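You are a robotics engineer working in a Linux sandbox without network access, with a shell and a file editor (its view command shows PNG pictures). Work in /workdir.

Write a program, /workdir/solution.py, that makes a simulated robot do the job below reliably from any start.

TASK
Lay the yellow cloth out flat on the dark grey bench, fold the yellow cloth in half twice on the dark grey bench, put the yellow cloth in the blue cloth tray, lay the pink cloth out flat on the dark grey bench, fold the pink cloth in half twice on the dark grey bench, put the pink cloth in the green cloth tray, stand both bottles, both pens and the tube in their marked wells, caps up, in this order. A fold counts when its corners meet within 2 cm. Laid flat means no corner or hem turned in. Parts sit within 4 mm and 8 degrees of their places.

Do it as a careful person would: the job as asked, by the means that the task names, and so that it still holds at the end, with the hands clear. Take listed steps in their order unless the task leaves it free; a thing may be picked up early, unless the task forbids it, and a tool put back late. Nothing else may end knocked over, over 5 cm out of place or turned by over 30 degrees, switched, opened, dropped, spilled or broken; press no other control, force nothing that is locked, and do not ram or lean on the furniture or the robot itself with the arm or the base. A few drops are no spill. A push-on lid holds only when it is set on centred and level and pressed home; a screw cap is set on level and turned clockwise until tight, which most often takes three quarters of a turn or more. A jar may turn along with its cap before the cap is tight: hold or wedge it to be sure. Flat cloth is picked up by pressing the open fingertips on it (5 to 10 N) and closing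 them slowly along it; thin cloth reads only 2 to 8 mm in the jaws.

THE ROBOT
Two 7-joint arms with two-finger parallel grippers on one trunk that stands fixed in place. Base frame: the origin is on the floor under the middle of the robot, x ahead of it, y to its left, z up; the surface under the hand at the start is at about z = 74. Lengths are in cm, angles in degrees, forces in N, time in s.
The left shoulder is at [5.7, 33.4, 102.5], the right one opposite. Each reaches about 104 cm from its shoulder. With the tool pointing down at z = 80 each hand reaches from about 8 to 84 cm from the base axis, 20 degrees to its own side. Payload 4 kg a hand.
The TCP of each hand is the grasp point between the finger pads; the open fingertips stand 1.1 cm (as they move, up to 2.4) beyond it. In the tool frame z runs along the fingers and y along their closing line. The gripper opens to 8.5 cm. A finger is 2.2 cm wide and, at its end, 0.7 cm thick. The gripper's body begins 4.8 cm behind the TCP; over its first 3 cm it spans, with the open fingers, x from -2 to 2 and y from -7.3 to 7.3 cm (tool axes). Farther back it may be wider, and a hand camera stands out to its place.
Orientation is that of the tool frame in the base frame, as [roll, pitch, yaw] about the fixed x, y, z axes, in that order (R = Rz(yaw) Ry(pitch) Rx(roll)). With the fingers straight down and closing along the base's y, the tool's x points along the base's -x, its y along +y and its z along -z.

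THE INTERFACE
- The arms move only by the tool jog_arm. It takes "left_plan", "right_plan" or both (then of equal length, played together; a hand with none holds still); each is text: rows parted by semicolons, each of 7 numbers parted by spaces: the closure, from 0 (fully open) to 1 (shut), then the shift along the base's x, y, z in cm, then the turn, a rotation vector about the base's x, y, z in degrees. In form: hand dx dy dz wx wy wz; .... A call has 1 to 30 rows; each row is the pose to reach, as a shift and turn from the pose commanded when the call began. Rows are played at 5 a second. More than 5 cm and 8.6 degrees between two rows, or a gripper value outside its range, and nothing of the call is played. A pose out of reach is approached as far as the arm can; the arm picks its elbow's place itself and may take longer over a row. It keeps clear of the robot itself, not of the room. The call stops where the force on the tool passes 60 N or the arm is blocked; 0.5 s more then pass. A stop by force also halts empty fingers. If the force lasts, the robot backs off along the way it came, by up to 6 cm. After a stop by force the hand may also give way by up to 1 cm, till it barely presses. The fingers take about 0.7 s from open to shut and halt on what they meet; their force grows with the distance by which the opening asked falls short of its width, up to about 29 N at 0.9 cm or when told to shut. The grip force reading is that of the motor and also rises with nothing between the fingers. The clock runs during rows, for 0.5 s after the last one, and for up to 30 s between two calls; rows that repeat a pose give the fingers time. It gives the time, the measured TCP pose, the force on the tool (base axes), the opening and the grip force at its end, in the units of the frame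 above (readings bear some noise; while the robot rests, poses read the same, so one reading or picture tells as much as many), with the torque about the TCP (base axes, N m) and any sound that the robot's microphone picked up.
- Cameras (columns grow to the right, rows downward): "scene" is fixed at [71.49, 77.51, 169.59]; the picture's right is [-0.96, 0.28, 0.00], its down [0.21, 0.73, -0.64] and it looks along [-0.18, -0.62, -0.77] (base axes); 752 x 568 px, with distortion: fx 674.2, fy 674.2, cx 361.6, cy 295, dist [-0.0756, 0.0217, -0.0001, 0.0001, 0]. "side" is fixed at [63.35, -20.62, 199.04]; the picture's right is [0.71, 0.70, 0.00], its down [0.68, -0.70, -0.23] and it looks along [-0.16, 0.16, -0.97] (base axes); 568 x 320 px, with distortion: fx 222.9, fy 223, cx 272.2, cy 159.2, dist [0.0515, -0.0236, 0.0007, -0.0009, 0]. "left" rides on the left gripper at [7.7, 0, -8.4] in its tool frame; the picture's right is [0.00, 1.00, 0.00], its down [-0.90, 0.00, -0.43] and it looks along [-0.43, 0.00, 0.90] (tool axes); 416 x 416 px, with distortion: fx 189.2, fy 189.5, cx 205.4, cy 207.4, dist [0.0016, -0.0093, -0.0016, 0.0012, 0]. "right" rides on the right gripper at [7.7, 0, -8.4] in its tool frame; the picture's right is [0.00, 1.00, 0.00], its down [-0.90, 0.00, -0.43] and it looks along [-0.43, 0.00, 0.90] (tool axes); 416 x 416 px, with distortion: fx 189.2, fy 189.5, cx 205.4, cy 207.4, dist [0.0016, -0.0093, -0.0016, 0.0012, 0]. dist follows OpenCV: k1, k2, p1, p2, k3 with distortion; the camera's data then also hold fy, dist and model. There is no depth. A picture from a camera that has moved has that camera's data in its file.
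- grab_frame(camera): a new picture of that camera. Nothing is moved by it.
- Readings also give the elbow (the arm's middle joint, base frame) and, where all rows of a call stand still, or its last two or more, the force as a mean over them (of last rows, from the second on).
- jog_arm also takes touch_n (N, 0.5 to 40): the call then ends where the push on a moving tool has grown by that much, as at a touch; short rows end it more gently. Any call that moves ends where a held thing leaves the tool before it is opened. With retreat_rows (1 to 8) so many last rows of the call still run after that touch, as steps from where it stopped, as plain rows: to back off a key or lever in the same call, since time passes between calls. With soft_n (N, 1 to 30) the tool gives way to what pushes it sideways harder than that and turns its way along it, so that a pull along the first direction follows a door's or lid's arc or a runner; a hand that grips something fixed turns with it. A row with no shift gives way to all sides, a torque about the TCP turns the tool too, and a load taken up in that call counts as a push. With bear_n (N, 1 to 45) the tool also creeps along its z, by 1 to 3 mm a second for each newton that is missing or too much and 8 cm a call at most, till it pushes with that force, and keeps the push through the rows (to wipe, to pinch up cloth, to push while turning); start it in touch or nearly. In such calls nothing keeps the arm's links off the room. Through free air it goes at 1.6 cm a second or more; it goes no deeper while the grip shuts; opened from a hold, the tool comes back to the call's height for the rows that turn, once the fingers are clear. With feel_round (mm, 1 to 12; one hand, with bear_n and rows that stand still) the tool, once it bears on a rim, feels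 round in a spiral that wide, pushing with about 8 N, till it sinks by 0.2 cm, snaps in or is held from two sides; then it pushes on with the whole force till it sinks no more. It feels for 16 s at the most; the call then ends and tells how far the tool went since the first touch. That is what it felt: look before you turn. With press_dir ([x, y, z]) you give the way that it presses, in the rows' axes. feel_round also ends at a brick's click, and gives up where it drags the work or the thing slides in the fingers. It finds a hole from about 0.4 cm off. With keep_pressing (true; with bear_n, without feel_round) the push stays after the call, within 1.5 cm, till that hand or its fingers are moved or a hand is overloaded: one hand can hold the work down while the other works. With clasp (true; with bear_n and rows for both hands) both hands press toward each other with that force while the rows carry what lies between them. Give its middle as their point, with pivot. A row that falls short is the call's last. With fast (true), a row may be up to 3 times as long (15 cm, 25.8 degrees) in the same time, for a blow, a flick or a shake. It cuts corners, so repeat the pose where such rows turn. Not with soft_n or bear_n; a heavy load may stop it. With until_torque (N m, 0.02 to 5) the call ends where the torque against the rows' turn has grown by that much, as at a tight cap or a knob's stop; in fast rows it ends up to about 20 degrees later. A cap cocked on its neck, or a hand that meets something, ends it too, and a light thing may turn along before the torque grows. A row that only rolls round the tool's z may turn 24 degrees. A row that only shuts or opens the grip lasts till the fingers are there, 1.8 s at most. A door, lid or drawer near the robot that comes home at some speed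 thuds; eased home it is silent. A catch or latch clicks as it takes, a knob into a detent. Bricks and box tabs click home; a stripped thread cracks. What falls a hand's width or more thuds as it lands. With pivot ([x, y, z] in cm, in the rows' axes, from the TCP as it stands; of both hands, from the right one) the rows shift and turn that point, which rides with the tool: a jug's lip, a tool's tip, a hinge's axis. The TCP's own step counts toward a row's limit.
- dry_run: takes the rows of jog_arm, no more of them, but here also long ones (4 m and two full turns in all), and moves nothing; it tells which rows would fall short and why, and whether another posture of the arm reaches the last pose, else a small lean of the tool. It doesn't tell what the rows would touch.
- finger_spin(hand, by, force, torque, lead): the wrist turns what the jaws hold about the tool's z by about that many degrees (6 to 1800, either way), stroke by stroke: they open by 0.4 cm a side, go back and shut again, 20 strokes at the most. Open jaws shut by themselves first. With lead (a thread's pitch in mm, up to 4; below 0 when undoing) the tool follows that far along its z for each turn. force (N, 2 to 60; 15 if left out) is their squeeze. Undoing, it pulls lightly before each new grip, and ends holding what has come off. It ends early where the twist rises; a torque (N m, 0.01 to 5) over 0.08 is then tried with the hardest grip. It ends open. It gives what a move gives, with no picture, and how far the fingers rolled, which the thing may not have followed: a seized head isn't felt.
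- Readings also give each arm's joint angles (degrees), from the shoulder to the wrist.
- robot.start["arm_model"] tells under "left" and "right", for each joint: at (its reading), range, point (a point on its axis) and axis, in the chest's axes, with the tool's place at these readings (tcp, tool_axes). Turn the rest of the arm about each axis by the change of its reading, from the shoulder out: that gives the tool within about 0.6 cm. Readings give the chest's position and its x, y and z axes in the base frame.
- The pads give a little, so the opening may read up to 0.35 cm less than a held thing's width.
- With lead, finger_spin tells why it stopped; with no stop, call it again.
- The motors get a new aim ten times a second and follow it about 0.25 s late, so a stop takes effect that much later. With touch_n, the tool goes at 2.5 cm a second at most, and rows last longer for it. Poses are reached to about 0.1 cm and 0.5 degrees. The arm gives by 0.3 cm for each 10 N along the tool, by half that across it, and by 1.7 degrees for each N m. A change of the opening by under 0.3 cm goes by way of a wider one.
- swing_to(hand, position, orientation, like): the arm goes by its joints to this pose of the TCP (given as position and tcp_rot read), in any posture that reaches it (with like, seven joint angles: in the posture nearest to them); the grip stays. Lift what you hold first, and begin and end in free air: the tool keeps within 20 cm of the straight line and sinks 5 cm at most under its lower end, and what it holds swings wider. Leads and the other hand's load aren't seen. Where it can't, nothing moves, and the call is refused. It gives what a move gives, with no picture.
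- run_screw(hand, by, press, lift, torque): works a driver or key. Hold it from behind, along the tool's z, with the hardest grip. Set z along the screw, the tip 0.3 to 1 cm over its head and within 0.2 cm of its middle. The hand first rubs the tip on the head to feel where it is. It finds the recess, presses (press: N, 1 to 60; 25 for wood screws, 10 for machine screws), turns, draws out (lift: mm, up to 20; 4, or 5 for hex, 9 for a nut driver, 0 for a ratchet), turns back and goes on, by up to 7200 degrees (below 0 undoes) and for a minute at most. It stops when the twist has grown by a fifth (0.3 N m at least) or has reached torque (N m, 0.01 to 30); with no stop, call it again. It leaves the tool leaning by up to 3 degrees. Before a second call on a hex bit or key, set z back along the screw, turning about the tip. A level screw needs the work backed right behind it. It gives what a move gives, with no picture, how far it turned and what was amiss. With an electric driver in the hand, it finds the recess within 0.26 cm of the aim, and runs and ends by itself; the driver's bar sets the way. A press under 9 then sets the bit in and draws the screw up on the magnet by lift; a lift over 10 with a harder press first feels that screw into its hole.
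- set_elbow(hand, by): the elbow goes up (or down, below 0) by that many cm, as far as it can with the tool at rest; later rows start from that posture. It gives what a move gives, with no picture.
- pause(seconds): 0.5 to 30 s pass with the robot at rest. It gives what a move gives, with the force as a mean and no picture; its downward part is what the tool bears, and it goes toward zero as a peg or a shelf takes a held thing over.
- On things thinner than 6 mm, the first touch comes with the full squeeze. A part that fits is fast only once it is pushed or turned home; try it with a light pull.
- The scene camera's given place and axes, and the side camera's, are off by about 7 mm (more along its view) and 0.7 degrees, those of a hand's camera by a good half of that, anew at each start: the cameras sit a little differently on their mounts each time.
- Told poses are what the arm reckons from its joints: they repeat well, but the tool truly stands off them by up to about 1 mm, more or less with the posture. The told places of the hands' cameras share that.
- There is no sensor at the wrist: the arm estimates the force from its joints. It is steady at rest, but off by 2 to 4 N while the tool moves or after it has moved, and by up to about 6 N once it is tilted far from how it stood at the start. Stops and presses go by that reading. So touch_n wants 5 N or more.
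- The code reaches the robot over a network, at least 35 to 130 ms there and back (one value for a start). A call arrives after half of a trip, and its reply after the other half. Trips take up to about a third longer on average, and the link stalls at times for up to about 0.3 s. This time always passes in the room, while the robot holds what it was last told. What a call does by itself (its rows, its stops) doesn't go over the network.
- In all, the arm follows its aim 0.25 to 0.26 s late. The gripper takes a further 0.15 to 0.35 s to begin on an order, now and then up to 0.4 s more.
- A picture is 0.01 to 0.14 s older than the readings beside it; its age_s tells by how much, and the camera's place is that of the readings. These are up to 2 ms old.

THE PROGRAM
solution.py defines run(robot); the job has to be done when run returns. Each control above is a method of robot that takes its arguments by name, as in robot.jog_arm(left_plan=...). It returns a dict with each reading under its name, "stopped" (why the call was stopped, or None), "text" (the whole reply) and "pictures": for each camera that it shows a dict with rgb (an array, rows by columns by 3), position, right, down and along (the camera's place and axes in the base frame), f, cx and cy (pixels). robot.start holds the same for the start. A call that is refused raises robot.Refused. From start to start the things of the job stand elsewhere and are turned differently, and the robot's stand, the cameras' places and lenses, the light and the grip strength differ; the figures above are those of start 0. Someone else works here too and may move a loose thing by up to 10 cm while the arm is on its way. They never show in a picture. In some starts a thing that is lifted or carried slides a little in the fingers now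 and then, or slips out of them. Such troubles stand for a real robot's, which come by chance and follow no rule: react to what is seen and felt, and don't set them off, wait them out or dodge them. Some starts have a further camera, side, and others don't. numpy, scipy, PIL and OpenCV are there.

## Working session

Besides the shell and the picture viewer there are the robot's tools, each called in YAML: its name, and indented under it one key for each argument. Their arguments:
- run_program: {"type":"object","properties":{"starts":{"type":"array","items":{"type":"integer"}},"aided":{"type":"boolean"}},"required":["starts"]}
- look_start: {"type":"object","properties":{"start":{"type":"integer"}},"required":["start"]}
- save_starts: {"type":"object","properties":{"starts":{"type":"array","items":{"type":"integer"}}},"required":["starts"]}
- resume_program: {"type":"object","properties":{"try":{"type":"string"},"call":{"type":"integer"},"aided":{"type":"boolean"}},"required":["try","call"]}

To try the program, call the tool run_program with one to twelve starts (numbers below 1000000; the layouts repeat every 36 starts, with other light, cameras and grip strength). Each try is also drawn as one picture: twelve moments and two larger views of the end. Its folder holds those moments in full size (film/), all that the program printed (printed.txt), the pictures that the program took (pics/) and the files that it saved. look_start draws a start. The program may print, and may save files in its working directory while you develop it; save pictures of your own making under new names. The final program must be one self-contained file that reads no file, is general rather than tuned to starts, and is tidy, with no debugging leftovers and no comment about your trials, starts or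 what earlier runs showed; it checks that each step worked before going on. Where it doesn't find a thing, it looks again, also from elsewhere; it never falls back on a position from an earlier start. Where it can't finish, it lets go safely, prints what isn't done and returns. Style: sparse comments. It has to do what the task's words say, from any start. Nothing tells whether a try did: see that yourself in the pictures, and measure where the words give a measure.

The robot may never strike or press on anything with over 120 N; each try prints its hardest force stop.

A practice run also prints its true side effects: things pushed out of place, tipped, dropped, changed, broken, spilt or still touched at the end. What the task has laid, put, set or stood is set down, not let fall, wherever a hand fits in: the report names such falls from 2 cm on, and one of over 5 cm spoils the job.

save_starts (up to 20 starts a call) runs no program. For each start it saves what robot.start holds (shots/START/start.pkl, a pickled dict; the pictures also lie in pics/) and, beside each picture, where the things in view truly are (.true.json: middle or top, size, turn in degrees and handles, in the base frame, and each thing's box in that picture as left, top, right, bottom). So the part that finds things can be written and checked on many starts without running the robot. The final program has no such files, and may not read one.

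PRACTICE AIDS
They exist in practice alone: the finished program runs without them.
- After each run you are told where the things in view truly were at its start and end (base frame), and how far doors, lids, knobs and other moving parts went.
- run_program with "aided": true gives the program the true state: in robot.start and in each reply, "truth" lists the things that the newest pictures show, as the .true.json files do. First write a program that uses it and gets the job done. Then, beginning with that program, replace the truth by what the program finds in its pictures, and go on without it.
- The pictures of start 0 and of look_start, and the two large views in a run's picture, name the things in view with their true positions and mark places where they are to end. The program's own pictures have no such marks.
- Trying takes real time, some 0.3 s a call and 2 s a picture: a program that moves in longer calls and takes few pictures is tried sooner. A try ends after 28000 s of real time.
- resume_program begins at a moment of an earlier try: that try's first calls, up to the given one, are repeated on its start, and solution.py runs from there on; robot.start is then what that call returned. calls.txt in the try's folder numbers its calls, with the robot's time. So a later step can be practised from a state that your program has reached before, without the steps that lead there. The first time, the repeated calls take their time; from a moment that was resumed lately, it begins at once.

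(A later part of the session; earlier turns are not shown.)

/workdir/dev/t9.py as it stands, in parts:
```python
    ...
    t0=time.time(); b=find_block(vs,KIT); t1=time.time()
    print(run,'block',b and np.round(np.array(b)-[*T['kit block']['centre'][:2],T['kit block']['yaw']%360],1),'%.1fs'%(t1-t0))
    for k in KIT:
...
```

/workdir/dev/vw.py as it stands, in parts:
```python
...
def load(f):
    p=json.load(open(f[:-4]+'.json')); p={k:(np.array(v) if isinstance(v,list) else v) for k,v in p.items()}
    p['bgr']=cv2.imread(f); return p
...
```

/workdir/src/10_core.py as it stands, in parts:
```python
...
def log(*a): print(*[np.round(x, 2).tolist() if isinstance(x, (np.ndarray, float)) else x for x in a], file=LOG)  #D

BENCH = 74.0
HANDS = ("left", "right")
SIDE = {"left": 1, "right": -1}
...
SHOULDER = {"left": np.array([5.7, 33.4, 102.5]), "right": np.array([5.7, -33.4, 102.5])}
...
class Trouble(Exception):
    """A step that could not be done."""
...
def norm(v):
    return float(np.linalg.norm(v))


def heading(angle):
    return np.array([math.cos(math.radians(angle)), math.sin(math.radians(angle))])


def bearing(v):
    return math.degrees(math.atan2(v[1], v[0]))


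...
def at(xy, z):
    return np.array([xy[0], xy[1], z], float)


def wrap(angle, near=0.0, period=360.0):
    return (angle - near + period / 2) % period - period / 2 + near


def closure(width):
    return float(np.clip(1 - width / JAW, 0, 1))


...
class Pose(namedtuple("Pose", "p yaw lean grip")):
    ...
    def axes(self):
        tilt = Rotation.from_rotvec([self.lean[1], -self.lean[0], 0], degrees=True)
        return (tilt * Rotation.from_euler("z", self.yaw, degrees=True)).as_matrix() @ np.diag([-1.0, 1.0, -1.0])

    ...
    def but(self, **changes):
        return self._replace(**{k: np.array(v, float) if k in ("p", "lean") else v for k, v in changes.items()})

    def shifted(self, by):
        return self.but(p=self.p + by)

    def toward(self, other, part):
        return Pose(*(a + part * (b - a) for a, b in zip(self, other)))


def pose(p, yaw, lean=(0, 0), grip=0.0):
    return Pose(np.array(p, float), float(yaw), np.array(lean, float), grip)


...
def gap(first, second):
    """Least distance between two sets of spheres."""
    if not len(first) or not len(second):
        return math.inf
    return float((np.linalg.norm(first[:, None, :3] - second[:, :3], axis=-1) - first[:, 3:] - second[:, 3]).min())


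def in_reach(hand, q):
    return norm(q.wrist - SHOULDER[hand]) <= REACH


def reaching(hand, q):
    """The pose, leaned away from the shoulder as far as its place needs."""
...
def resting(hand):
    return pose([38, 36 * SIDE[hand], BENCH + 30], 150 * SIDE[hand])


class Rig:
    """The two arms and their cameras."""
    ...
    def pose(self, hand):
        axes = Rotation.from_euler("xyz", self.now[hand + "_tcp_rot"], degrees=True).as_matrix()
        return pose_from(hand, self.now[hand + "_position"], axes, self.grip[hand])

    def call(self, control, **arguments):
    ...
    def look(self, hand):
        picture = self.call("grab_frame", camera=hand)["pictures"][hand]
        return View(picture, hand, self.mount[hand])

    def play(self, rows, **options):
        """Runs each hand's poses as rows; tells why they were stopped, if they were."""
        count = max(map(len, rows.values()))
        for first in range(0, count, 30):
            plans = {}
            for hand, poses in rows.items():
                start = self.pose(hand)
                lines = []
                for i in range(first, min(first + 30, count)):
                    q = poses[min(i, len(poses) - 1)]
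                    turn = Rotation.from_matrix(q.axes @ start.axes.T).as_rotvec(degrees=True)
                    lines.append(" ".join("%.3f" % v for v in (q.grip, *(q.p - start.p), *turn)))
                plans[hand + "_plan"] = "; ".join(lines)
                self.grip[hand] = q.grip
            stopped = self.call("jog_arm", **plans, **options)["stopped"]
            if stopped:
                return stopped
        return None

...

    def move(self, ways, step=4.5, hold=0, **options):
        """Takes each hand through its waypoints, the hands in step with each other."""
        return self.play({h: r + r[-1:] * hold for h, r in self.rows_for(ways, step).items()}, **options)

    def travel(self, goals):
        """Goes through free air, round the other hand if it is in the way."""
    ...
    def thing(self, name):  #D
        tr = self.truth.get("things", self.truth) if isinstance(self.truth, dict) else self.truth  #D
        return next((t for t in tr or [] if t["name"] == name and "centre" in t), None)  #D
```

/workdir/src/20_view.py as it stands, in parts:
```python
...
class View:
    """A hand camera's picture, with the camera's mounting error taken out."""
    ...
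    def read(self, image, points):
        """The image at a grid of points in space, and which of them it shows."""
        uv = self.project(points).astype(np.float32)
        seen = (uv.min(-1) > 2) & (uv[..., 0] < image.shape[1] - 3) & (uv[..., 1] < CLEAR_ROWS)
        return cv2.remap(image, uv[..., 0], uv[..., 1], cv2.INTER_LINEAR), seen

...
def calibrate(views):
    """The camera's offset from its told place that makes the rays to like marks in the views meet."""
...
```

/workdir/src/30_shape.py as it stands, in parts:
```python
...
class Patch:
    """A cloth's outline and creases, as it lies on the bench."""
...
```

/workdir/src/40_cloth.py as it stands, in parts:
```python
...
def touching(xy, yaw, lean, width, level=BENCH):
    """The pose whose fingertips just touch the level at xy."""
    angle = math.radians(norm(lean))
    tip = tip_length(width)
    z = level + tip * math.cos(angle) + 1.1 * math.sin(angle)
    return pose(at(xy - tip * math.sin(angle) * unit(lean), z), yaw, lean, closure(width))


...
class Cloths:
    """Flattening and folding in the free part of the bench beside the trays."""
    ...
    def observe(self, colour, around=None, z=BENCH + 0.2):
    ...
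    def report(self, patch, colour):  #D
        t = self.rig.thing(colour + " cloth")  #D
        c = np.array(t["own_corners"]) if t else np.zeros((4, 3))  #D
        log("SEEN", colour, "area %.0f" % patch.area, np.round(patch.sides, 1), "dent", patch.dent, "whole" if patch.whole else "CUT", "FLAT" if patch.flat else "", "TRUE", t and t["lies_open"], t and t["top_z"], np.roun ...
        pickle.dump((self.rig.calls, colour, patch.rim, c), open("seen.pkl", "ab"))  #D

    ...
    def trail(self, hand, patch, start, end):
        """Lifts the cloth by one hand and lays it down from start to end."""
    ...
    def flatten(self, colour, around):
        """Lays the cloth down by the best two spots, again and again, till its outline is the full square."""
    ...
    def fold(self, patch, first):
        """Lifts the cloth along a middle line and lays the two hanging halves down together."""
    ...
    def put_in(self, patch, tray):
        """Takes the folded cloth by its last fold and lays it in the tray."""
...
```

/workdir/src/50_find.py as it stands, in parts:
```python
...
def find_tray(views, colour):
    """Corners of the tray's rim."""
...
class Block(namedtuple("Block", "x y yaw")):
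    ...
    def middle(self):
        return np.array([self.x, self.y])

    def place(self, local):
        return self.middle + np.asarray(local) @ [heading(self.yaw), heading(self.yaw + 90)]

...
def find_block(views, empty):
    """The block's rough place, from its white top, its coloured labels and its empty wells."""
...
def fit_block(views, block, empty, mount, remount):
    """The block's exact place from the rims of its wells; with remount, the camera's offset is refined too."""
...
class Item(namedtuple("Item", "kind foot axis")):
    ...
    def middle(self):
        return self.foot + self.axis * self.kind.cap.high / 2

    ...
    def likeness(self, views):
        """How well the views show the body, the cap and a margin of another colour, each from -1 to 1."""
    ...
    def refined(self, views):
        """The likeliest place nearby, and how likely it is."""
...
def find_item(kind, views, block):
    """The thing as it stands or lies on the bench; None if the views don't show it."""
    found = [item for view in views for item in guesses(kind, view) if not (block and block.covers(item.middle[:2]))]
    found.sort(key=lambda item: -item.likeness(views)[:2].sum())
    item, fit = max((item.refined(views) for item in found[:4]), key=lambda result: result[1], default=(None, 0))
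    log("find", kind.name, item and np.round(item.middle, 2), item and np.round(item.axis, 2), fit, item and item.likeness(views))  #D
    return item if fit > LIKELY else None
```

```bash
cd /workdir; python3 - <<'E'
s=open('src/10_core.py').read()
a=s.index('    def play(self, rows, **options):'); b=s.index('    def move(self, ways')
s=s[:a]+'''    def plan_text(self, hand, poses):
        start = self.pose(hand)
        turns = Rotation.from_matrix([q.axes @ start.axes.T for q in poses]).as_rotvec(degrees=True)
        return "; ".join(" ".join("%.3f" % v for v in (q.grip, *(q.p - start.p), *turn)) for q, turn in zip(poses, turns))

    def play(self, rows, **options):
        """Runs each hand's poses as rows; tells why they were stopped, if they were."""
        for first in range(0, max(map(len, rows.values())), 30):
            part = {h: poses[first:first + 30] for h, poses in rows.items()}
            plans = {h + "_plan": self.plan_text(h, poses) for h, poses in part.items()}
            self.grip.update({h: poses[-1].grip for h, poses in part.items()})
            stopped = self.call("jog_arm", **plans, **options)["stopped"]
            if stopped:
                return stopped
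        return None

    def rows_for(self, ways, step, turn_step=7.8):
        ways = {h: w if isinstance(w, list) else [w] for h, w in ways.items()}
        rows = {h: [] for h in ways}
        last = {h: self.pose(h) for h in ways}
        for i in range(max(map(len, ways.values()))):
            goal = {h: w[min(i, len(w) - 1)] for h, w in ways.items()}
            count = 1
            for h, q in goal.items():
                turn = abs(q.yaw - last[h].yaw) + 0.3 * norm(q.lean - last[h].lean), norm(q.lean - last[h].lean)
                count = max(count, math.ceil(norm(q.p - last[h].p) / step), math.ceil(math.hypot(*turn) / turn_step))
            for h, q in goal.items():
                rows[h] += [last[h].toward(q, (j + 1) / count) for j in range(count)]
            last = goal
        return rows

    def can_follow(self, hand, way):
        rows = self.rows_for({hand: way}, 40, 40)[hand]
        try:
            reply = self.call("dry_run", **{hand + "_plan": self.plan_text(hand, rows)})
        except self.robot.Refused as refusal:
            log("dry refused", str(refusal)[:150])  #D
            return False
        if any("fall short" in key for key in reply): log("dry", len(rows), reply["text"][:170])  #D
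        return not any("fall short" in key for key in reply)

'''+s[b:]
open('src/10_core.py','w').write(s)
E
cat > src/60_kit.py <<'E'


# ---------------------------------------------------------------- the kit

KIT_YAWS = range(-15, 286, 15)
Grip = namedtuple("Grip", "yaw tilt end_yaw end_tilt")


def grip_pose(item, grip):
    """The open hand round the thing; it leans only about its closing line, so that the pads lie along the thing."""
    width = 2 * item.kind.body.radius
    if item.standing:
        q = pose(np.zeros(3), grip.yaw, grip.tilt * heading(grip.yaw))
        q = q.but(p=item.foot + 5.7 * UP - q.axes[:, 2])
    else:
        yaw = wrap(bearing(item.axis), grip.yaw, 180)
        q = touching((item.foot + 6.0 * item.axis)[:2], yaw, grip.tilt * heading(yaw), width, BENCH + max(0.15, width / 2 - 1.2))
    return q.but(grip=closure(width + 2.4))


def end_pose(item, grip, foot):
    """The hand with the thing's foot at its new place."""
    start = grip_pose(item, grip)
    yaw = start.yaw + grip.end_yaw - grip.yaw if grip.end_tilt == grip.tilt and not item.standing else grip.end_yaw
    q = pose(np.zeros(3), yaw, grip.end_tilt * heading(yaw), closure(2 * item.kind.body.radius + 1.2))
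    return q.but(p=foot - q.axes @ start.axes.T @ (item.foot - start.p))


class Kit:
    """The bottles, the pens and the tube, all handled by the left hand."""

    hand = "left"

    def __init__(self, rig):
        self.rig = rig
        self.block, self.measured = None, False
        self.items, self.placed = {}, []

    @property
    def empty(self):
        return [kind for kind in KIT if kind not in self.placed]

    def in_well(self, kind):
        return Item(kind, at(self.block.place(kind.well), WELL_FLOOR), UP)

    def obstacles(self, but=None):
        things = [self.in_well(kind) if kind in self.placed else self.items.get(kind) for kind in KIT if kind is not but]
        return np.concatenate([thing.spheres() for thing in [self.block, *things] if thing] + [np.zeros((0, 4))])

    def raised(self, q, load=0.0):
        """The pose, high enough for the hand and a load that hangs so far below it to pass over the kit."""
        top = max([BENCH + 9.5] + [WELL_FLOOR + kind.cap.high for kind in self.placed])
        under = max(load, (q.p[2] - q.spheres()[:, 2] + q.spheres()[:, 3]).max())
        return q.but(p=at(q.p, max(q.p[2], top + 1.5 + under)))

    def way_to(self, q, load=0.0):
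        here = self.rig.pose(self.hand)
        ends = [self.raised(here, load), self.raised(q, load)]
        return [reaching(self.hand, end.but(p=at(end.p, max(e.p[2] for e in ends)))) for end in ends] + [q]

    def go(self, q, load=0.0):
        way = self.way_to(q, load)
        if self.rig.move({self.hand: way}) and not (load and self.rig.width(self.hand) < 0.5):
            self.rig.travel({self.hand: way[1]})
            self.rig.travel({self.hand: q})

    # ---- looking

    def view_of(self, xy, yaw, height, load=0.0):
        """A picture from about straight above a place."""
        q = pose(at(xy + 7.7 * heading(yaw), BENCH + height), yaw, grip=self.rig.grip[self.hand] if load else 0)
        self.go(reaching(self.hand, q), load)
        return self.rig.look(self.hand)

    def search(self, find, last=None):
        """Looks from place after place, first round where it last was, till find gives something for the views."""
        places = [(46, 22, 170), (46, 40, 120), (66, 36, 200), (66, 16, 150), (34, 30, 200), (44, 2, 120)]
        views = []
        for x, y, yaw in ([] if last is None else [(*last[:2], 150)]) + places:
            views.append(self.view_of(np.array([x, y]), yaw, 30))
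            found = find(views)
            if found:
                return found
        return None

    def locate(self, kind, views=(), last=None):
        item = find_item(kind, views, self.block) or self.search(lambda views: find_item(kind, views, self.block), last)
        if not item:
            raise Trouble(f"the {kind.name} was not found")
        self.items[kind] = item

    def locate_all(self, views):
        self.block = find_block(views, self.empty) or self.search(lambda views: find_block(views, self.empty))
        if not self.block:
            raise Trouble("the kit block was not found")
        for kind in KIT:
            self.locate(kind, views)

    def measure(self, load=0.0):
        """Finds the block's exact place; the first time from two sides, which also trues the camera."""
        rig, hand = self.rig, self.hand
        for attempt in range(3):
            near = float(np.clip(rig.pose(hand).yaw, 110, 230)) if attempt == 0 else 100 + 50 * attempt
            views = [self.view_of(self.block.middle, yaw, 20 + 6 * attempt + load, load) for yaw in ([near] if self.measured else [75, 250])]
            for rough in (self.block, None):
                rough = rough or find_block(views, self.empty)
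                block, mount = fit_block(views, rough, self.empty, rig.mount[hand], not self.measured) if rough else (None, None)
                if block:
                    self.block, rig.mount[hand], self.measured = block, mount, True
                    log("TRUE block", rig.thing("kit block") and [rig.thing("kit block")[k] for k in ("centre", "yaw")])  #D
                    return views
        raise Trouble("the wells were not found")

    # ---- choosing a grip

    def crowding(self, q, obstacles):
        spheres = q.spheres()
        room = min(gap(spheres, obstacles), (spheres[10:, 2] - spheres[10:, 3]).min() - BENCH)
        return math.inf if room < -0.3 else 4 * max(0, 1.2 - room) ** 2

    def grips(self, item, foot, upright):
        """The ways to take the thing and to set it down, cheapest first."""
        obstacles = self.obstacles(but=item.kind)
        if item.standing:
            starts = [(yaw, tilt, tilt) for tilt in range(-40, 41, 10) for yaw in KIT_YAWS]
        else:
            yaws = [yaw for yaw in bearing(item.axis) + np.arange(-360, 541, 180) if KIT_YAWS[0] - 20 < yaw < KIT_YAWS[-1] + 15]
            starts = [(yaw, -side * tilt, side * (90 * upright - tilt)) for yaw in yaws for tilt in (45, 38, 30, 20, 10, 0)
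                      for side in [np.sign(heading(yaw) @ item.axis[:2])]]

        def cost(q):
            if not (in_reach(self.hand, q) and in_reach(self.hand, self.raised(q, 7))):
                return math.inf
            return self.crowding(q, obstacles) + norm(q.lean) / 25 + (abs(q.yaw - 146) / 110) ** 2 + max(0, 34 - norm(q.wrist - SHOULDER[self.hand])) / 6

        found, ends = [], {}
        for yaw, tilt, end_tilt in starts:
            first = cost(grip_pose(item, Grip(yaw, tilt, 0, 0)))
            for end_yaw in (KIT_YAWS if upright else [yaw]) if first < math.inf else ():
                grip = Grip(yaw, tilt, end_yaw, end_tilt)
                if (end_yaw, end_tilt) not in ends:
                    ends[end_yaw, end_tilt] = cost(end_pose(item, grip, foot))
                found.append((first + ends[end_yaw, end_tilt] + abs(end_yaw - yaw) / 150, grip))
        return [grip for total, grip in sorted(found) if total < math.inf]

    def plan(self, item, foot, upright):
        tried = []
        for grip in self.grips(item, foot, upright):
            if all(np.abs(np.subtract(grip, other)).sum() > 25 for other in tried):
                start, end = grip_pose(item, grip), end_pose(item, grip, foot)
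                if self.rig.can_follow(self.hand, self.way_to(start) + [self.raised(start, 9), reaching(self.hand, self.raised(end, 9)), end]):
                    log("GRIP", item.kind.name, np.array(grip, float), "tried", len(tried))  #D
                    return grip
                tried.append(grip)
                if len(tried) > 40:
                    break
        raise Trouble(f"the hand has no way to take the {item.kind.name}")

    # ---- moves

    def holds(self, kind):
        return -0.6 < self.rig.width(self.hand) - 2 * kind.body.radius < 0.3

    def release(self, kind):
        rig, hand = self.rig, self.hand
        rig.play({hand: [rig.pose(hand).but(grip=closure(2 * kind.body.radius + 1.2))] * 3})
        rig.move({hand: reaching(hand, self.raised(rig.pose(hand)))}, step=3)

    def pick(self, kind, foot, upright):
        """Looks again from just above the thing, grips it and lifts it; gives the grip."""
        rig, hand = self.rig, self.hand
        for _ in range(6):
            item = self.items[kind]
            grip = self.plan(item, foot, upright)
            self.go(grip_pose(item, grip).shifted([0, 0, 7]))
            view = rig.look(hand)
            seen, fit = item.refined([view])
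            log("LOOK", kind.name, seen.middle, seen.axis, fit, seen.likeness([view]), "TRUE", rig.thing(kind.name) and [rig.thing(kind.name)[k] for k in ("centre", "yaw", "tilt")])  #D
            if fit < LIKELY:
                self.locate(kind, [view], item.middle)
                continue
            self.items[kind] = seen
            if norm(seen.foot - item.foot) > 0.9:
                continue
            q = grip_pose(seen, grip)
            if not rig.move({hand: [q.shifted([0, 0, 4]), q]}, step=1.2):
                rig.play({hand: [q.but(grip=g) for g in np.linspace(q.grip, 1, 6)[1:]]})
                if self.holds(kind):
                    rig.move({hand: self.raised(q, 7).but(grip=1.0)}, step=2.5)
                    if self.holds(kind):
                        return grip
            self.release(kind)
            self.locate(kind, last=item.middle)
        raise Trouble(f"the {kind.name} could not be picked up")

    def set_down(self, kind, q):
        """Lowers the thing till it touches the bench and lets go."""
        self.go(q.but(grip=1.0).shifted([0, 0, 1.5]), load=9)
        if self.holds(kind):
            self.rig.move({self.hand: q.but(grip=1.0).shifted([0, 0, -0.1])}, step=0.4, touch_n=7)
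        self.release(kind)

    def insert(self, kind, q):
        """Lowers the thing into its well, feeling for the hole if it meets the rim; tells whether it is in."""
        rig, hand = self.rig, self.hand
        rim = BLOCK_TOP - WELL_FLOOR

        def height():
            return rig.pose(hand).p[2] - q.p[2]

        self.go(q.but(grip=1.0).shifted([0, 0, rim + 1.5]), load=9)
        rig.call("grab_frame", camera=hand); t = rig.thing(kind.name); log("HOVER", kind.name, "well", self.block.place(kind.well), "expect z", WELL_FLOOR + rim + 1.5 + kind.cap.high / 2, "TRUE", t and [t[k] for k in ("centre", "yaw", "tilt")])  #D
        if not self.holds(kind):
            return False
        if rig.move({hand: q.but(grip=1.0).shifted([0, 0, rim - 0.8])}, step=0.3, touch_n=7) and height() > rim - 0.6:
            reply = rig.play({hand: [rig.pose(hand)] * 3}, bear_n=9, feel_round=5, press_dir=[0, 0, -1])
        if height() < rim - 0.3 and self.holds(kind):
            rig.move({hand: rig.pose(hand).but(p=at(rig.pose(hand).p, q.p[2] - 0.2))}, step=0.4, touch_n=8)
        log("INSERT", kind.name, "height", height(), "off", (rig.pose(hand).p - q.p)[:2])  #D
        return height() < 0.9 and self.holds(kind)

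    # ---- steps

    def move_aside(self, kind, foot):
        for _ in range(3):
            item = self.items[kind]
            grip = self.pick(kind, foot, item.standing)
            item = self.items[kind]
            self.set_down(kind, end_pose(item, grip, foot))
            view = self.view_of(item._replace(foot=foot).middle[:2] - [4, 0], 150, 22)
            self.items[kind], fit = item._replace(foot=foot).refined([view])
            if fit > LIKELY:
                return
            self.locate(kind, [view], foot)
        raise Trouble(f"the {kind.name} could not be moved aside")

    def stand(self, kind):
        if not self.measured:
            self.measure()
        for _ in range(4):
            grip = self.pick(kind, self.in_well(kind).foot, True)
            item = self.items[kind]
            for attempt in range(3):
                inserted = self.insert(kind, end_pose(item, grip, self.in_well(kind).foot))
                if inserted or not self.holds(kind) or attempt == 2:
                    break
                self.measure(load=9)
            if self.holds(kind) and not inserted:
                self.set_down(kind, grip_pose(item, grip))
                continue
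            self.release(kind)
            if self.stands(kind):
                return
            self.locate(kind)
        raise Trouble(f"the {kind.name} would not go into its well")

    def stands(self, kind):
        """Whether the thing is seen in its well."""
        self.placed.append(kind)
        views = self.measure() if self.empty else []
        for yaw in (None, 120, 230):
            if yaw:
                views.append(self.view_of(self.block.place(kind.well) + 6 * heading(yaw + 180), yaw, 22))
            seen, fit = self.in_well(kind).refined(views) if views else (None, 0)
            log("STANDS", kind.name, fit, seen and seen.likeness(views), seen and seen.foot - self.in_well(kind).foot, "TRUE", self.rig.thing(kind.name) and [self.rig.thing(kind.name)[k] for k in ("centre", "tilt")])  #D
            if fit > LIKELY and norm(seen.foot - self.in_well(kind).foot) < 0.8:
                return True
        self.placed.pop()
        return False
E
cat > src/80_job.py <<'E'


# ---------------------------------------------------------------- the job

def survey(rig):
    """Looks over the bench with both hands and calibrates their cameras on the way."""
    views = [View(rig.robot.start["pictures"][h], h, rig.mount[h]) for h in HANDS if h in rig.robot.start["pictures"]]
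    for x, y, yaw, lean in ((42, 14, 60, 0), (57, 22, 160, 20), (44, 36, 235, 0)):
        rig.travel({h: reaching(h, pose([x, y * SIDE[h], BENCH + 32], yaw * SIDE[h], (lean, 0))) for h in HANDS})
        views += [rig.look(h) for h in HANDS]
    for h in HANDS:
        rig.mount[h] = calibrate([v for v in views if v.hand == h])
    pickle.dump([(v.hand, v.picture) for v in views], open("views.pkl", "wb"))  #D
    return views


def free_place(item, others, edge, box):
    """The nearest place for the thing's foot beyond the edge and clear of the others, within a box known to be bench."""
    best = math.inf, None
    for xy in itertools.product(*(np.arange(low + 2, high - 2, 1.5) for low, high in zip(*box))):
        moved = item._replace(foot=item.foot + at(xy - item.middle[:2], 0))
        spheres = moved.spheres()
        if spheres[:, 1].min() > edge + 1 and spheres[:, 1].max() < box[1][1]:
            cost = 0.1 * norm(moved.foot - item.foot) + max(0, 5 - gap(spheres, others)) ** 2 + 0.2 * max(0, 34 - xy[0], xy[0] - 66)
            best = min(best, (cost, moved.foot), key=lambda place: place[0])
    return best[1]


class Job:
    def __init__(self, rig):
        self.rig = rig
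        views = survey(rig)
        self.trays = {colour: find_tray(views, colour) for colour in ("blue", "green")}
        self.heaps = {colour: Patch(views, colour, BENCH + 1) for colour in ("yellow", "pink")}
        self.kit = Kit(rig)
        self.kit.locate_all(views)
        rims = np.concatenate(list(self.trays.values()))
        self.cloths = Cloths(rig, np.array([max(46, rims[:, 0].min() + 14), rims[:, 1].max() + 17.5]))
        log("zone", self.cloths.centre)  #D

    def clear_kit(self):
        """Moves the bottles and pens that are in the cloths' way farther left."""
        kit = self.kit
        cloth = np.array([(*xy, BENCH + 2, 0.5) for heap in self.heaps.values() for xy in heap.rim[::6]])
        known = np.concatenate([kit.obstacles()[:, :2], cloth[:, :2], *self.trays.values()])
        for kind in sorted(KIT, key=lambda kind: not kit.items[kind].standing):
            item = kit.items[kind]
            edge = self.cloths.centre[1] + (20.5 if item.standing else 16.5)
            if item.spheres()[:, 1].min() < edge:
                foot = free_place(item, np.concatenate([kit.obstacles(but=kind), cloth]), edge, (known.min(0), known.max(0)))
                log("ASIDE", kind.name, item.foot, foot)  #D
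                if foot is not None:
                    kit.move_aside(kind, foot)
        self.cloths.obstacles = kit.obstacles()

    def park(self, colour):
        """Takes a cloth to the far side of the bench, out of the other's way."""
        centre = self.cloths.centre
        patch = self.cloths.observe(colour, self.heaps[colour].middle, BENCH + 1)
        self.cloths.trail("right", patch, centre + [33, 10], centre + [33, -8])
E
cat > dev/x4.py <<'E'

def run(robot):
    rig = Rig(robot)
    key = tuple(rig.thing("yellow cloth")["centre"][:2])
    layout = min(LAYOUTS, key=lambda s: norm(np.subtract(LAYOUTS[s], key)))
    try:
        job = Job(rig)
        if layout in KITS:
            job.rig.travel({"right": resting("right")})
            job.clear_kit()
            for kind in KIT:
                job.kit.stand(kind)
            print("kit done", rig.now["clock"])
            return
        job.clear_kit()
        job.park("pink")
        c = job.cloths
        c.variant = layout
        patch = c.flatten("yellow", job.heaps["yellow"].middle)
        print("flat at", rig.calls, rig.now["clock"])
        patch = c.observe("yellow", c.fold(patch, True))
        patch = c.observe("yellow", c.fold(patch, False))
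        c.put_in(patch, job.trays["blue"])
        rig.travel({"right": reaching("right", pose(at(job.trays["blue"].mean(0) - [7, 0], 100), -180))})
        c.report(Patch([rig.look("right")], "yellow", 75), "yellow")
    except Trouble as e:
        print(e)
E
python3 - <<'E'
import json
L={i:json.load(open(f'/workdir/shots/{i}/all.json'))['yellow cloth']['centre'][:2] for i in range(36)}
open('/workdir/dev/layouts.py','w').write('LAYOUTS = %r\n'%L)
for i in range(36):
    T=json.load(open(f'/workdir/shots/{i}/all.json'));print(i,T['kit block']['centre'][:2],T['kit block']['yaw'],[T[p]['centre'][:2] for p in ('flux pen','oil pen')],T['bench']['top'][:2])
E
```

```text
0 [64.0, 34.1] 155.0 [[38.0, 25.9], [28.2, 31.4]] [58.8, 2.0]
1 [58.5, 33.6] -76.0 [[46.7, 26.4], [31.5, 34.1]] [58.8, 2.0]
2 [56.2, 26.3] -105.0 [[40.7, 19.0], [35.9, 24.7]] [63.8, -8.0]
3 [75.6, 25.5] -33.0 [[59.4, 35.8], [53.2, 19.7]] [68.8, -3.0]
4 [65.4, 35.5] -100.0 [[45.4, 37.5], [36.6, 33.6]] [63.8, 2.0]
5 [61.2, 26.8] -175.0 [[37.6, 26.9], [33.1, 31.9]] [58.8, -3.0]
6 [68.0, 33.6] 8.0 [[49.7, 30.3], [37.5, 39.3]] [63.8, 2.0]
7 [72.2, 30.4] -15.0 [[36.7, 33.9], [29.6, 17.4]] [58.8, -3.0]
8 [69.3, 22.4] 69.0 [[46.2, 28.0], [47.0, 13.2]] [63.8, -8.0]
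9 [66.4, 34.6] 72.0 [[54.2, 17.3], [37.1, 22.3]] [63.8, -3.0]
10 [48.6, 28.4] 165.0 [[34.6, 28.6], [25.7, 21.9]] [53.8, -3.0]
11 [64.9, 12.8] 171.0 [[39.1, 9.7], [26.5, 19.0]] [53.8, -13.0]
12 [68.6, 21.8] -5.0 [[43.3, 19.3], [38.2, 24.7]] [58.8, -13.0]
13 [54.7, 28.0] -4.0 [[41.5, 26.4], [34.5, 26.1]] [63.8, 2.0]
14 [67.9, 18.1] -92.0 [[41.8, 18.6], [34.8, 24.6]] [63.8, -13.0]
15 [67.5, 25.6] 141.0 [[46.0, 29.8], [38.7, 27.6]] [68.8, -8.0]
16 [63.0, 26.2] -52.0 [[36.2, 29.5], [27.1, 31.5]] [58.8, -3.0]
17 [70.8, 20.2] 0.0 [[35.0, 18.2], [26.6, 23.9]] [58.8, -8.0]
18 [73.4, 31.1] -165.0 [[36.0, 26.7], [28.4, 31.6]] [58.8, 2.0]
19 [60.6, 19.5] -4.0 [[30.7, 17.7], [25.7, 21.6]] [53.8, -8.0]
20 [64.4, 33.0] 170.0 [[45.3, 29.4], [38.0, 26.3]] [68.8, 2.0]
21 [69.3, 21.0] -84.0 [[42.4, 30.9], [33.5, 15.0]] [63.8, -8.0]
22 [67.1, 36.7] 48.0 [[45.6, 31.8], [37.6, 23.6]] [58.8, 2.0]
23 [71.1, 17.2] -176.0 [[51.5, 25.8], [39.0, 28.0]] [68.8, -8.0]
24 [66.3, 28.2] -100.0 [[53.1, 26.5], [40.8, 19.2]] [63.8, -3.0]
25 [55.3, 25.6] -158.0 [[40.8, 28.2], [34.5, 24.5]] [58.8, -3.0]
26 [68.2, 32.7] 110.0 [[43.0, 29.1], [34.3, 25.7]] [58.8, -3.0]
27 [56.0, 25.2] -105.0 [[42.5, 24.6], [32.5, 20.6]] [63.8, -8.0]
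28 [69.5, 35.3] -90.0 [[41.0, 39.4], [47.7, 27.1]] [63.8, 7.0]
29 [72.7, 40.1] -119.0 [[48.3, 43.4], [40.4, 29.1]] [68.8, 7.0]
30 [61.5, 25.7] 133.0 [[34.0, 25.6], [27.6, 33.7]] [53.8, -3.0]
31 [62.2, 24.4] -117.0 [[42.9, 24.4], [48.8, 21.4]] [63.8, -8.0]
32 [51.0, 32.0] -90.0 [[21.2, 20.5], [26.3, 30.7]] [53.8, -3.0]
33 [66.2, 33.3] -104.0 [[43.6, 21.7], [28.9, 29.4]] [58.8, 2.0]
34 [44.7, 44.8] -94.0 [[32.1, 30.8], [23.2, 23.3]] [53.8, -3.0]
35 [55.4, 38.0] -107.0 [[35.6, 35.6], [25.8, 35.9]] [58.8, 7.0]
```

```bash
cd /workdir && ls && ls src dev && wc -l src/*.py && cat src/10_core.py
```

```text
dev
pics
runs
shots
solution.py
src
start0
v
dev:
base.py
build.py
col.py
e1.py
e10.py
e11.py
e12.py
e13.py
e14.py
e15.py
e16.py
e17.py
e2.py
e3.py
e4.py
e5.py
e6.py
e7.py
e8.py
e9.py
lay.py
layouts.py
lib.py
mont.py
orth.py
ov.py
reach.py
stat.py
sv.py
t1.py
t10.py
t2.py
t3.py
t4.py
t5.py
t6.py
t7.py
t8.py
t9.py
vw.py
x1.py
x2.py
x3.py
x4.py

src:
10_core.py
20_view.py
30_shape.py
40_cloth.py
50_find.py
60_kit.py
80_job.py
  240 src/10_core.py
  155 src/20_view.py
  112 src/30_shape.py
  360 src/40_cloth.py
  194 src/50_find.py
  269 src/60_kit.py
   60 src/80_job.py
 1390 total
"""Flattens and folds two cloths, lays them in their trays and stands the cleaning kit in its block."""
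import itertools
import math
from collections import namedtuple
from functools import cached_property

import cv2
import numpy as np
from scipy.optimize import least_squares, minimize
from scipy.spatial.transform import Rotation
import time, pickle  #D
LOG = open("log.txt", "w", buffering=1)  #D
def log(*a): print(*[np.round(x, 2).tolist() if isinstance(x, (np.ndarray, float)) else x for x in a], file=LOG)  #D

BENCH = 74.0
HANDS = ("left", "right")
SIDE = {"left": 1, "right": -1}
OTHER = {"left": "right", "right": "left"}
SHOULDER = {"left": np.array([5.7, 33.4, 102.5]), "right": np.array([5.7, -33.4, 102.5])}
WRIST = 30.95
REACH = 70.5
JAW = 8.5


class Trouble(Exception):
    """A step that could not be done."""


def unit(v):
    v = np.asarray(v, float)
    return v / max(np.linalg.norm(v), 1e-9)


def norm(v):
    return float(np.linalg.norm(v))


def heading(angle):
    return np.array([math.cos(math.radians(angle)), math.sin(math.radians(angle))])


def bearing(v):
    return math.degrees(math.atan2(v[1], v[0]))


def across(v):
    return np.array([-v[1], v[0]])


def at(xy, z):
    return np.array([xy[0], xy[1], z], float)


def wrap(angle, near=0.0, period=360.0):
    return (angle - near + period / 2) % period - period / 2 + near


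def closure(width):
    return float(np.clip(1 - width / JAW, 0, 1))


# ---------------------------------------------------------------- motion

class Pose(namedtuple("Pose", "p yaw lean grip")):
    """TCP place; yaw 0 has the camera toward the robot; lean is where the fingers point, in degrees from down."""

    @property
    def axes(self):
        tilt = Rotation.from_rotvec([self.lean[1], -self.lean[0], 0], degrees=True)
        return (tilt * Rotation.from_euler("z", self.yaw, degrees=True)).as_matrix() @ np.diag([-1.0, 1.0, -1.0])

    @property
    def wrist(self):
        return self.p - WRIST * self.axes[:, 2]

    def spheres(self):
        """Rough shape of the hand and wrist: middles and radii."""
        half = JAW * (1 - self.grip) / 2
        finger = [(0.55, half + 0.4, 1.2, 0.75), (-0.55, half + 0.4, 1.2, 0.75), (0, half + 0.7, -0.8, 1.2),
                  (0, half + 1.3, -3.4, 1.6), (0, 2.8 + half * 0.55, -6.8, 2.2)]
        shape = np.array([(x, side * y, z, r) for x, y, z, r in finger for side in (1, -1)] + [
            (0, 0, -10.5, 4.2), (7.7, 0, -9.7, 2.8), (5, 0, -14, 2), (-4.5, 0, -15, 2.6), (0, 0, -17, 4.8),
            (0, 0, -23, 6.3), (0, 0, -30, 7)])
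        return np.column_stack([self.p + shape[:, :3] @ self.axes.T, shape[:, 3]])

    def but(self, **changes):
        return self._replace(**{k: np.array(v, float) if k in ("p", "lean") else v for k, v in changes.items()})

    def shifted(self, by):
        return self.but(p=self.p + by)

    def toward(self, other, part):
        return Pose(*(a + part * (b - a) for a, b in zip(self, other)))


def pose(p, yaw, lean=(0, 0), grip=0.0):
    return Pose(np.array(p, float), float(yaw), np.array(lean, float), grip)


def pose_from(hand, p, axes, grip):
    z = axes[:, 2]
    lean = unit(z[:2]) * math.degrees(math.acos(np.clip(-z[2], -1, 1)))
    upright = Rotation.from_rotvec([-lean[1], lean[0], 0], degrees=True).apply(axes[:, 0])
    return pose(p, wrap(bearing(-upright), 146 * SIDE[hand]), lean, grip)


def gap(first, second):
    """Least distance between two sets of spheres."""
    if not len(first) or not len(second):
        return math.inf
    return float((np.linalg.norm(first[:, None, :3] - second[:, :3], axis=-1) - first[:, 3:] - second[:, 3]).min())


def in_reach(hand, q):
    return norm(q.wrist - SHOULDER[hand]) <= REACH


def reaching(hand, q):
    """The pose, leaned away from the shoulder as far as its place needs."""
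    out = unit((q.p - SHOULDER[hand])[:2])
    for extra in range(0, 60, 2):
        leaned = q.but(lean=q.lean + extra * out)
        if in_reach(hand, leaned):
            break
    return leaned


def resting(hand):
    return pose([38, 36 * SIDE[hand], BENCH + 30], 150 * SIDE[hand])


class Rig:
    """The two arms and their cameras."""

    def __init__(self, robot):
        self.robot = robot
        self.now = dict(robot.start)
        self.grip = {h: closure(self.width(h)) for h in HANDS}
        self.mount = {h: np.zeros(6) for h in HANDS}
        self.truth = robot.start.get("truth")  #D
        self.calls = 0  #D

    def width(self, hand):
        return self.now[hand + "_gripper_width"]

    def force(self, hand):
        return np.array(self.now[hand + "_force"], float)

    def pose(self, hand):
        axes = Rotation.from_euler("xyz", self.now[hand + "_tcp_rot"], degrees=True).as_matrix()
        return pose_from(hand, self.now[hand + "_position"], axes, self.grip[hand])

    def call(self, control, **arguments):
        t0 = time.time()  #D
        self.calls += 1  #D
        reply = getattr(self.robot, control)(**arguments)
        self.now.update(reply)
        self.truth = reply.get("truth") or self.truth  #D
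        if control != "dry_run": log("#%d" % self.calls, control[:4], "%.0fs t=%.1f" % (time.time() - t0, self.now["clock"]), *[" ".join([h[0], *("%.1f" % v for v in self.pose(h).p), "y%.0f" % self.pose(h).yaw, "l%.0f,%.0f" % tuple(self.pose(h).lean), "F%.0f,%.0f,%.0f" % tuple(self.force(h)), "w%.2f/%.0f" % (self.width(h), self.now[h + "_grip_force"])]) for h in HANDS if h + "_plan" in arguments or h == arguments.get("hand")], arguments.get("camera", ""), {k: v for k, v in arguments.items() if k not in ("left_plan", "right_plan", "camera")} or "", (reply.get("stopped") or "")[:200])  #D
        return reply

    def look(self, hand):
        picture = self.call("grab_frame", camera=hand)["pictures"][hand]
        return View(picture, hand, self.mount[hand])

    def plan_text(self, hand, poses):
        start = self.pose(hand)
        turns = Rotation.from_matrix([q.axes @ start.axes.T for q in poses]).as_rotvec(degrees=True)
        return "; ".join(" ".join("%.3f" % v for v in (q.grip, *(q.p - start.p), *turn)) for q, turn in zip(poses, turns))

    def play(self, rows, **options):
        """Runs each hand's poses as rows; tells why they were stopped, if they were."""
        for first in range(0, max(map(len, rows.values())), 30):
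            part = {h: poses[first:first + 30] for h, poses in rows.items()}
            plans = {h + "_plan": self.plan_text(h, poses) for h, poses in part.items()}
            self.grip.update({h: poses[-1].grip for h, poses in part.items()})
            stopped = self.call("jog_arm", **plans, **options)["stopped"]
            if stopped:
                return stopped
        return None

    def rows_for(self, ways, step, turn_step=7.8):
        ways = {h: w if isinstance(w, list) else [w] for h, w in ways.items()}
        rows = {h: [] for h in ways}
        last = {h: self.pose(h) for h in ways}
        for i in range(max(map(len, ways.values()))):
            goal = {h: w[min(i, len(w) - 1)] for h, w in ways.items()}
            count = 1
            for h, q in goal.items():
                turn = abs(q.yaw - last[h].yaw) + 0.3 * norm(q.lean - last[h].lean), norm(q.lean - last[h].lean)
                count = max(count, math.ceil(norm(q.p - last[h].p) / step), math.ceil(math.hypot(*turn) / turn_step))
            for h, q in goal.items():
                rows[h] += [last[h].toward(q, (j + 1) / count) for j in range(count)]
            last = goal
        return rows

    def can_follow(self, hand, way):
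        rows = self.rows_for({hand: way}, 40, 40)[hand]
        try:
            reply = self.call("dry_run", **{hand + "_plan": self.plan_text(hand, rows)})
        except self.robot.Refused as refusal:
            log("dry refused", str(refusal)[:150])  #D
            return False
        if any("fall short" in key for key in reply): log("dry", len(rows), reply["text"][:170])  #D
        return not any("fall short" in key for key in reply)

    def move(self, ways, step=4.5, hold=0, **options):
        """Takes each hand through its waypoints, the hands in step with each other."""
        return self.play({h: r + r[-1:] * hold for h, r in self.rows_for(ways, step).items()}, **options)

    def travel(self, goals):
        """Goes through free air, round the other hand if it is in the way."""
        here = {h: self.pose(h) for h in HANDS}

        def route(spread, rise):
            ways = {}
            for h, goal in goals.items():
                z = max(here[h].p[2], goal.p[2], BENCH + rise)
                wide = [q.but(p=at(q.p + [0, spread * SIDE[h], 0], z)) for q in (here[h], goal)]
                ways[h] = [reaching(h, q) for q in wide] + [goal] if spread else [goal]
            return ways

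        def clearance(ways):
            rows = self.rows_for(ways, 4.5)
            count = len(next(iter(rows.values())))
            return min(gap(*(rows.get(h, [here[h]] * count)[i].spheres() for h in HANDS)) for i in range(count))

        routes = [route(spread, rise) for spread, rise in ((0, 0), (4, 0), (9, 0), (15, 0), (15, 30))]
        ways = next((r for r in routes if clearance(r) > 0.5), None) or max(routes, key=clearance)
        for attempt in range(3):
            stopped = self.move(ways)
            if not stopped:
                return
            ways = route(6 * (attempt + 1), 20)
        raise Trouble(f"an arm could not get to its place: {stopped}")

    def thing(self, name):  #D
        tr = self.truth.get("things", self.truth) if isinstance(self.truth, dict) else self.truth  #D
        return next((t for t in tr or [] if t["name"] == name and "centre" in t), None)  #D
```

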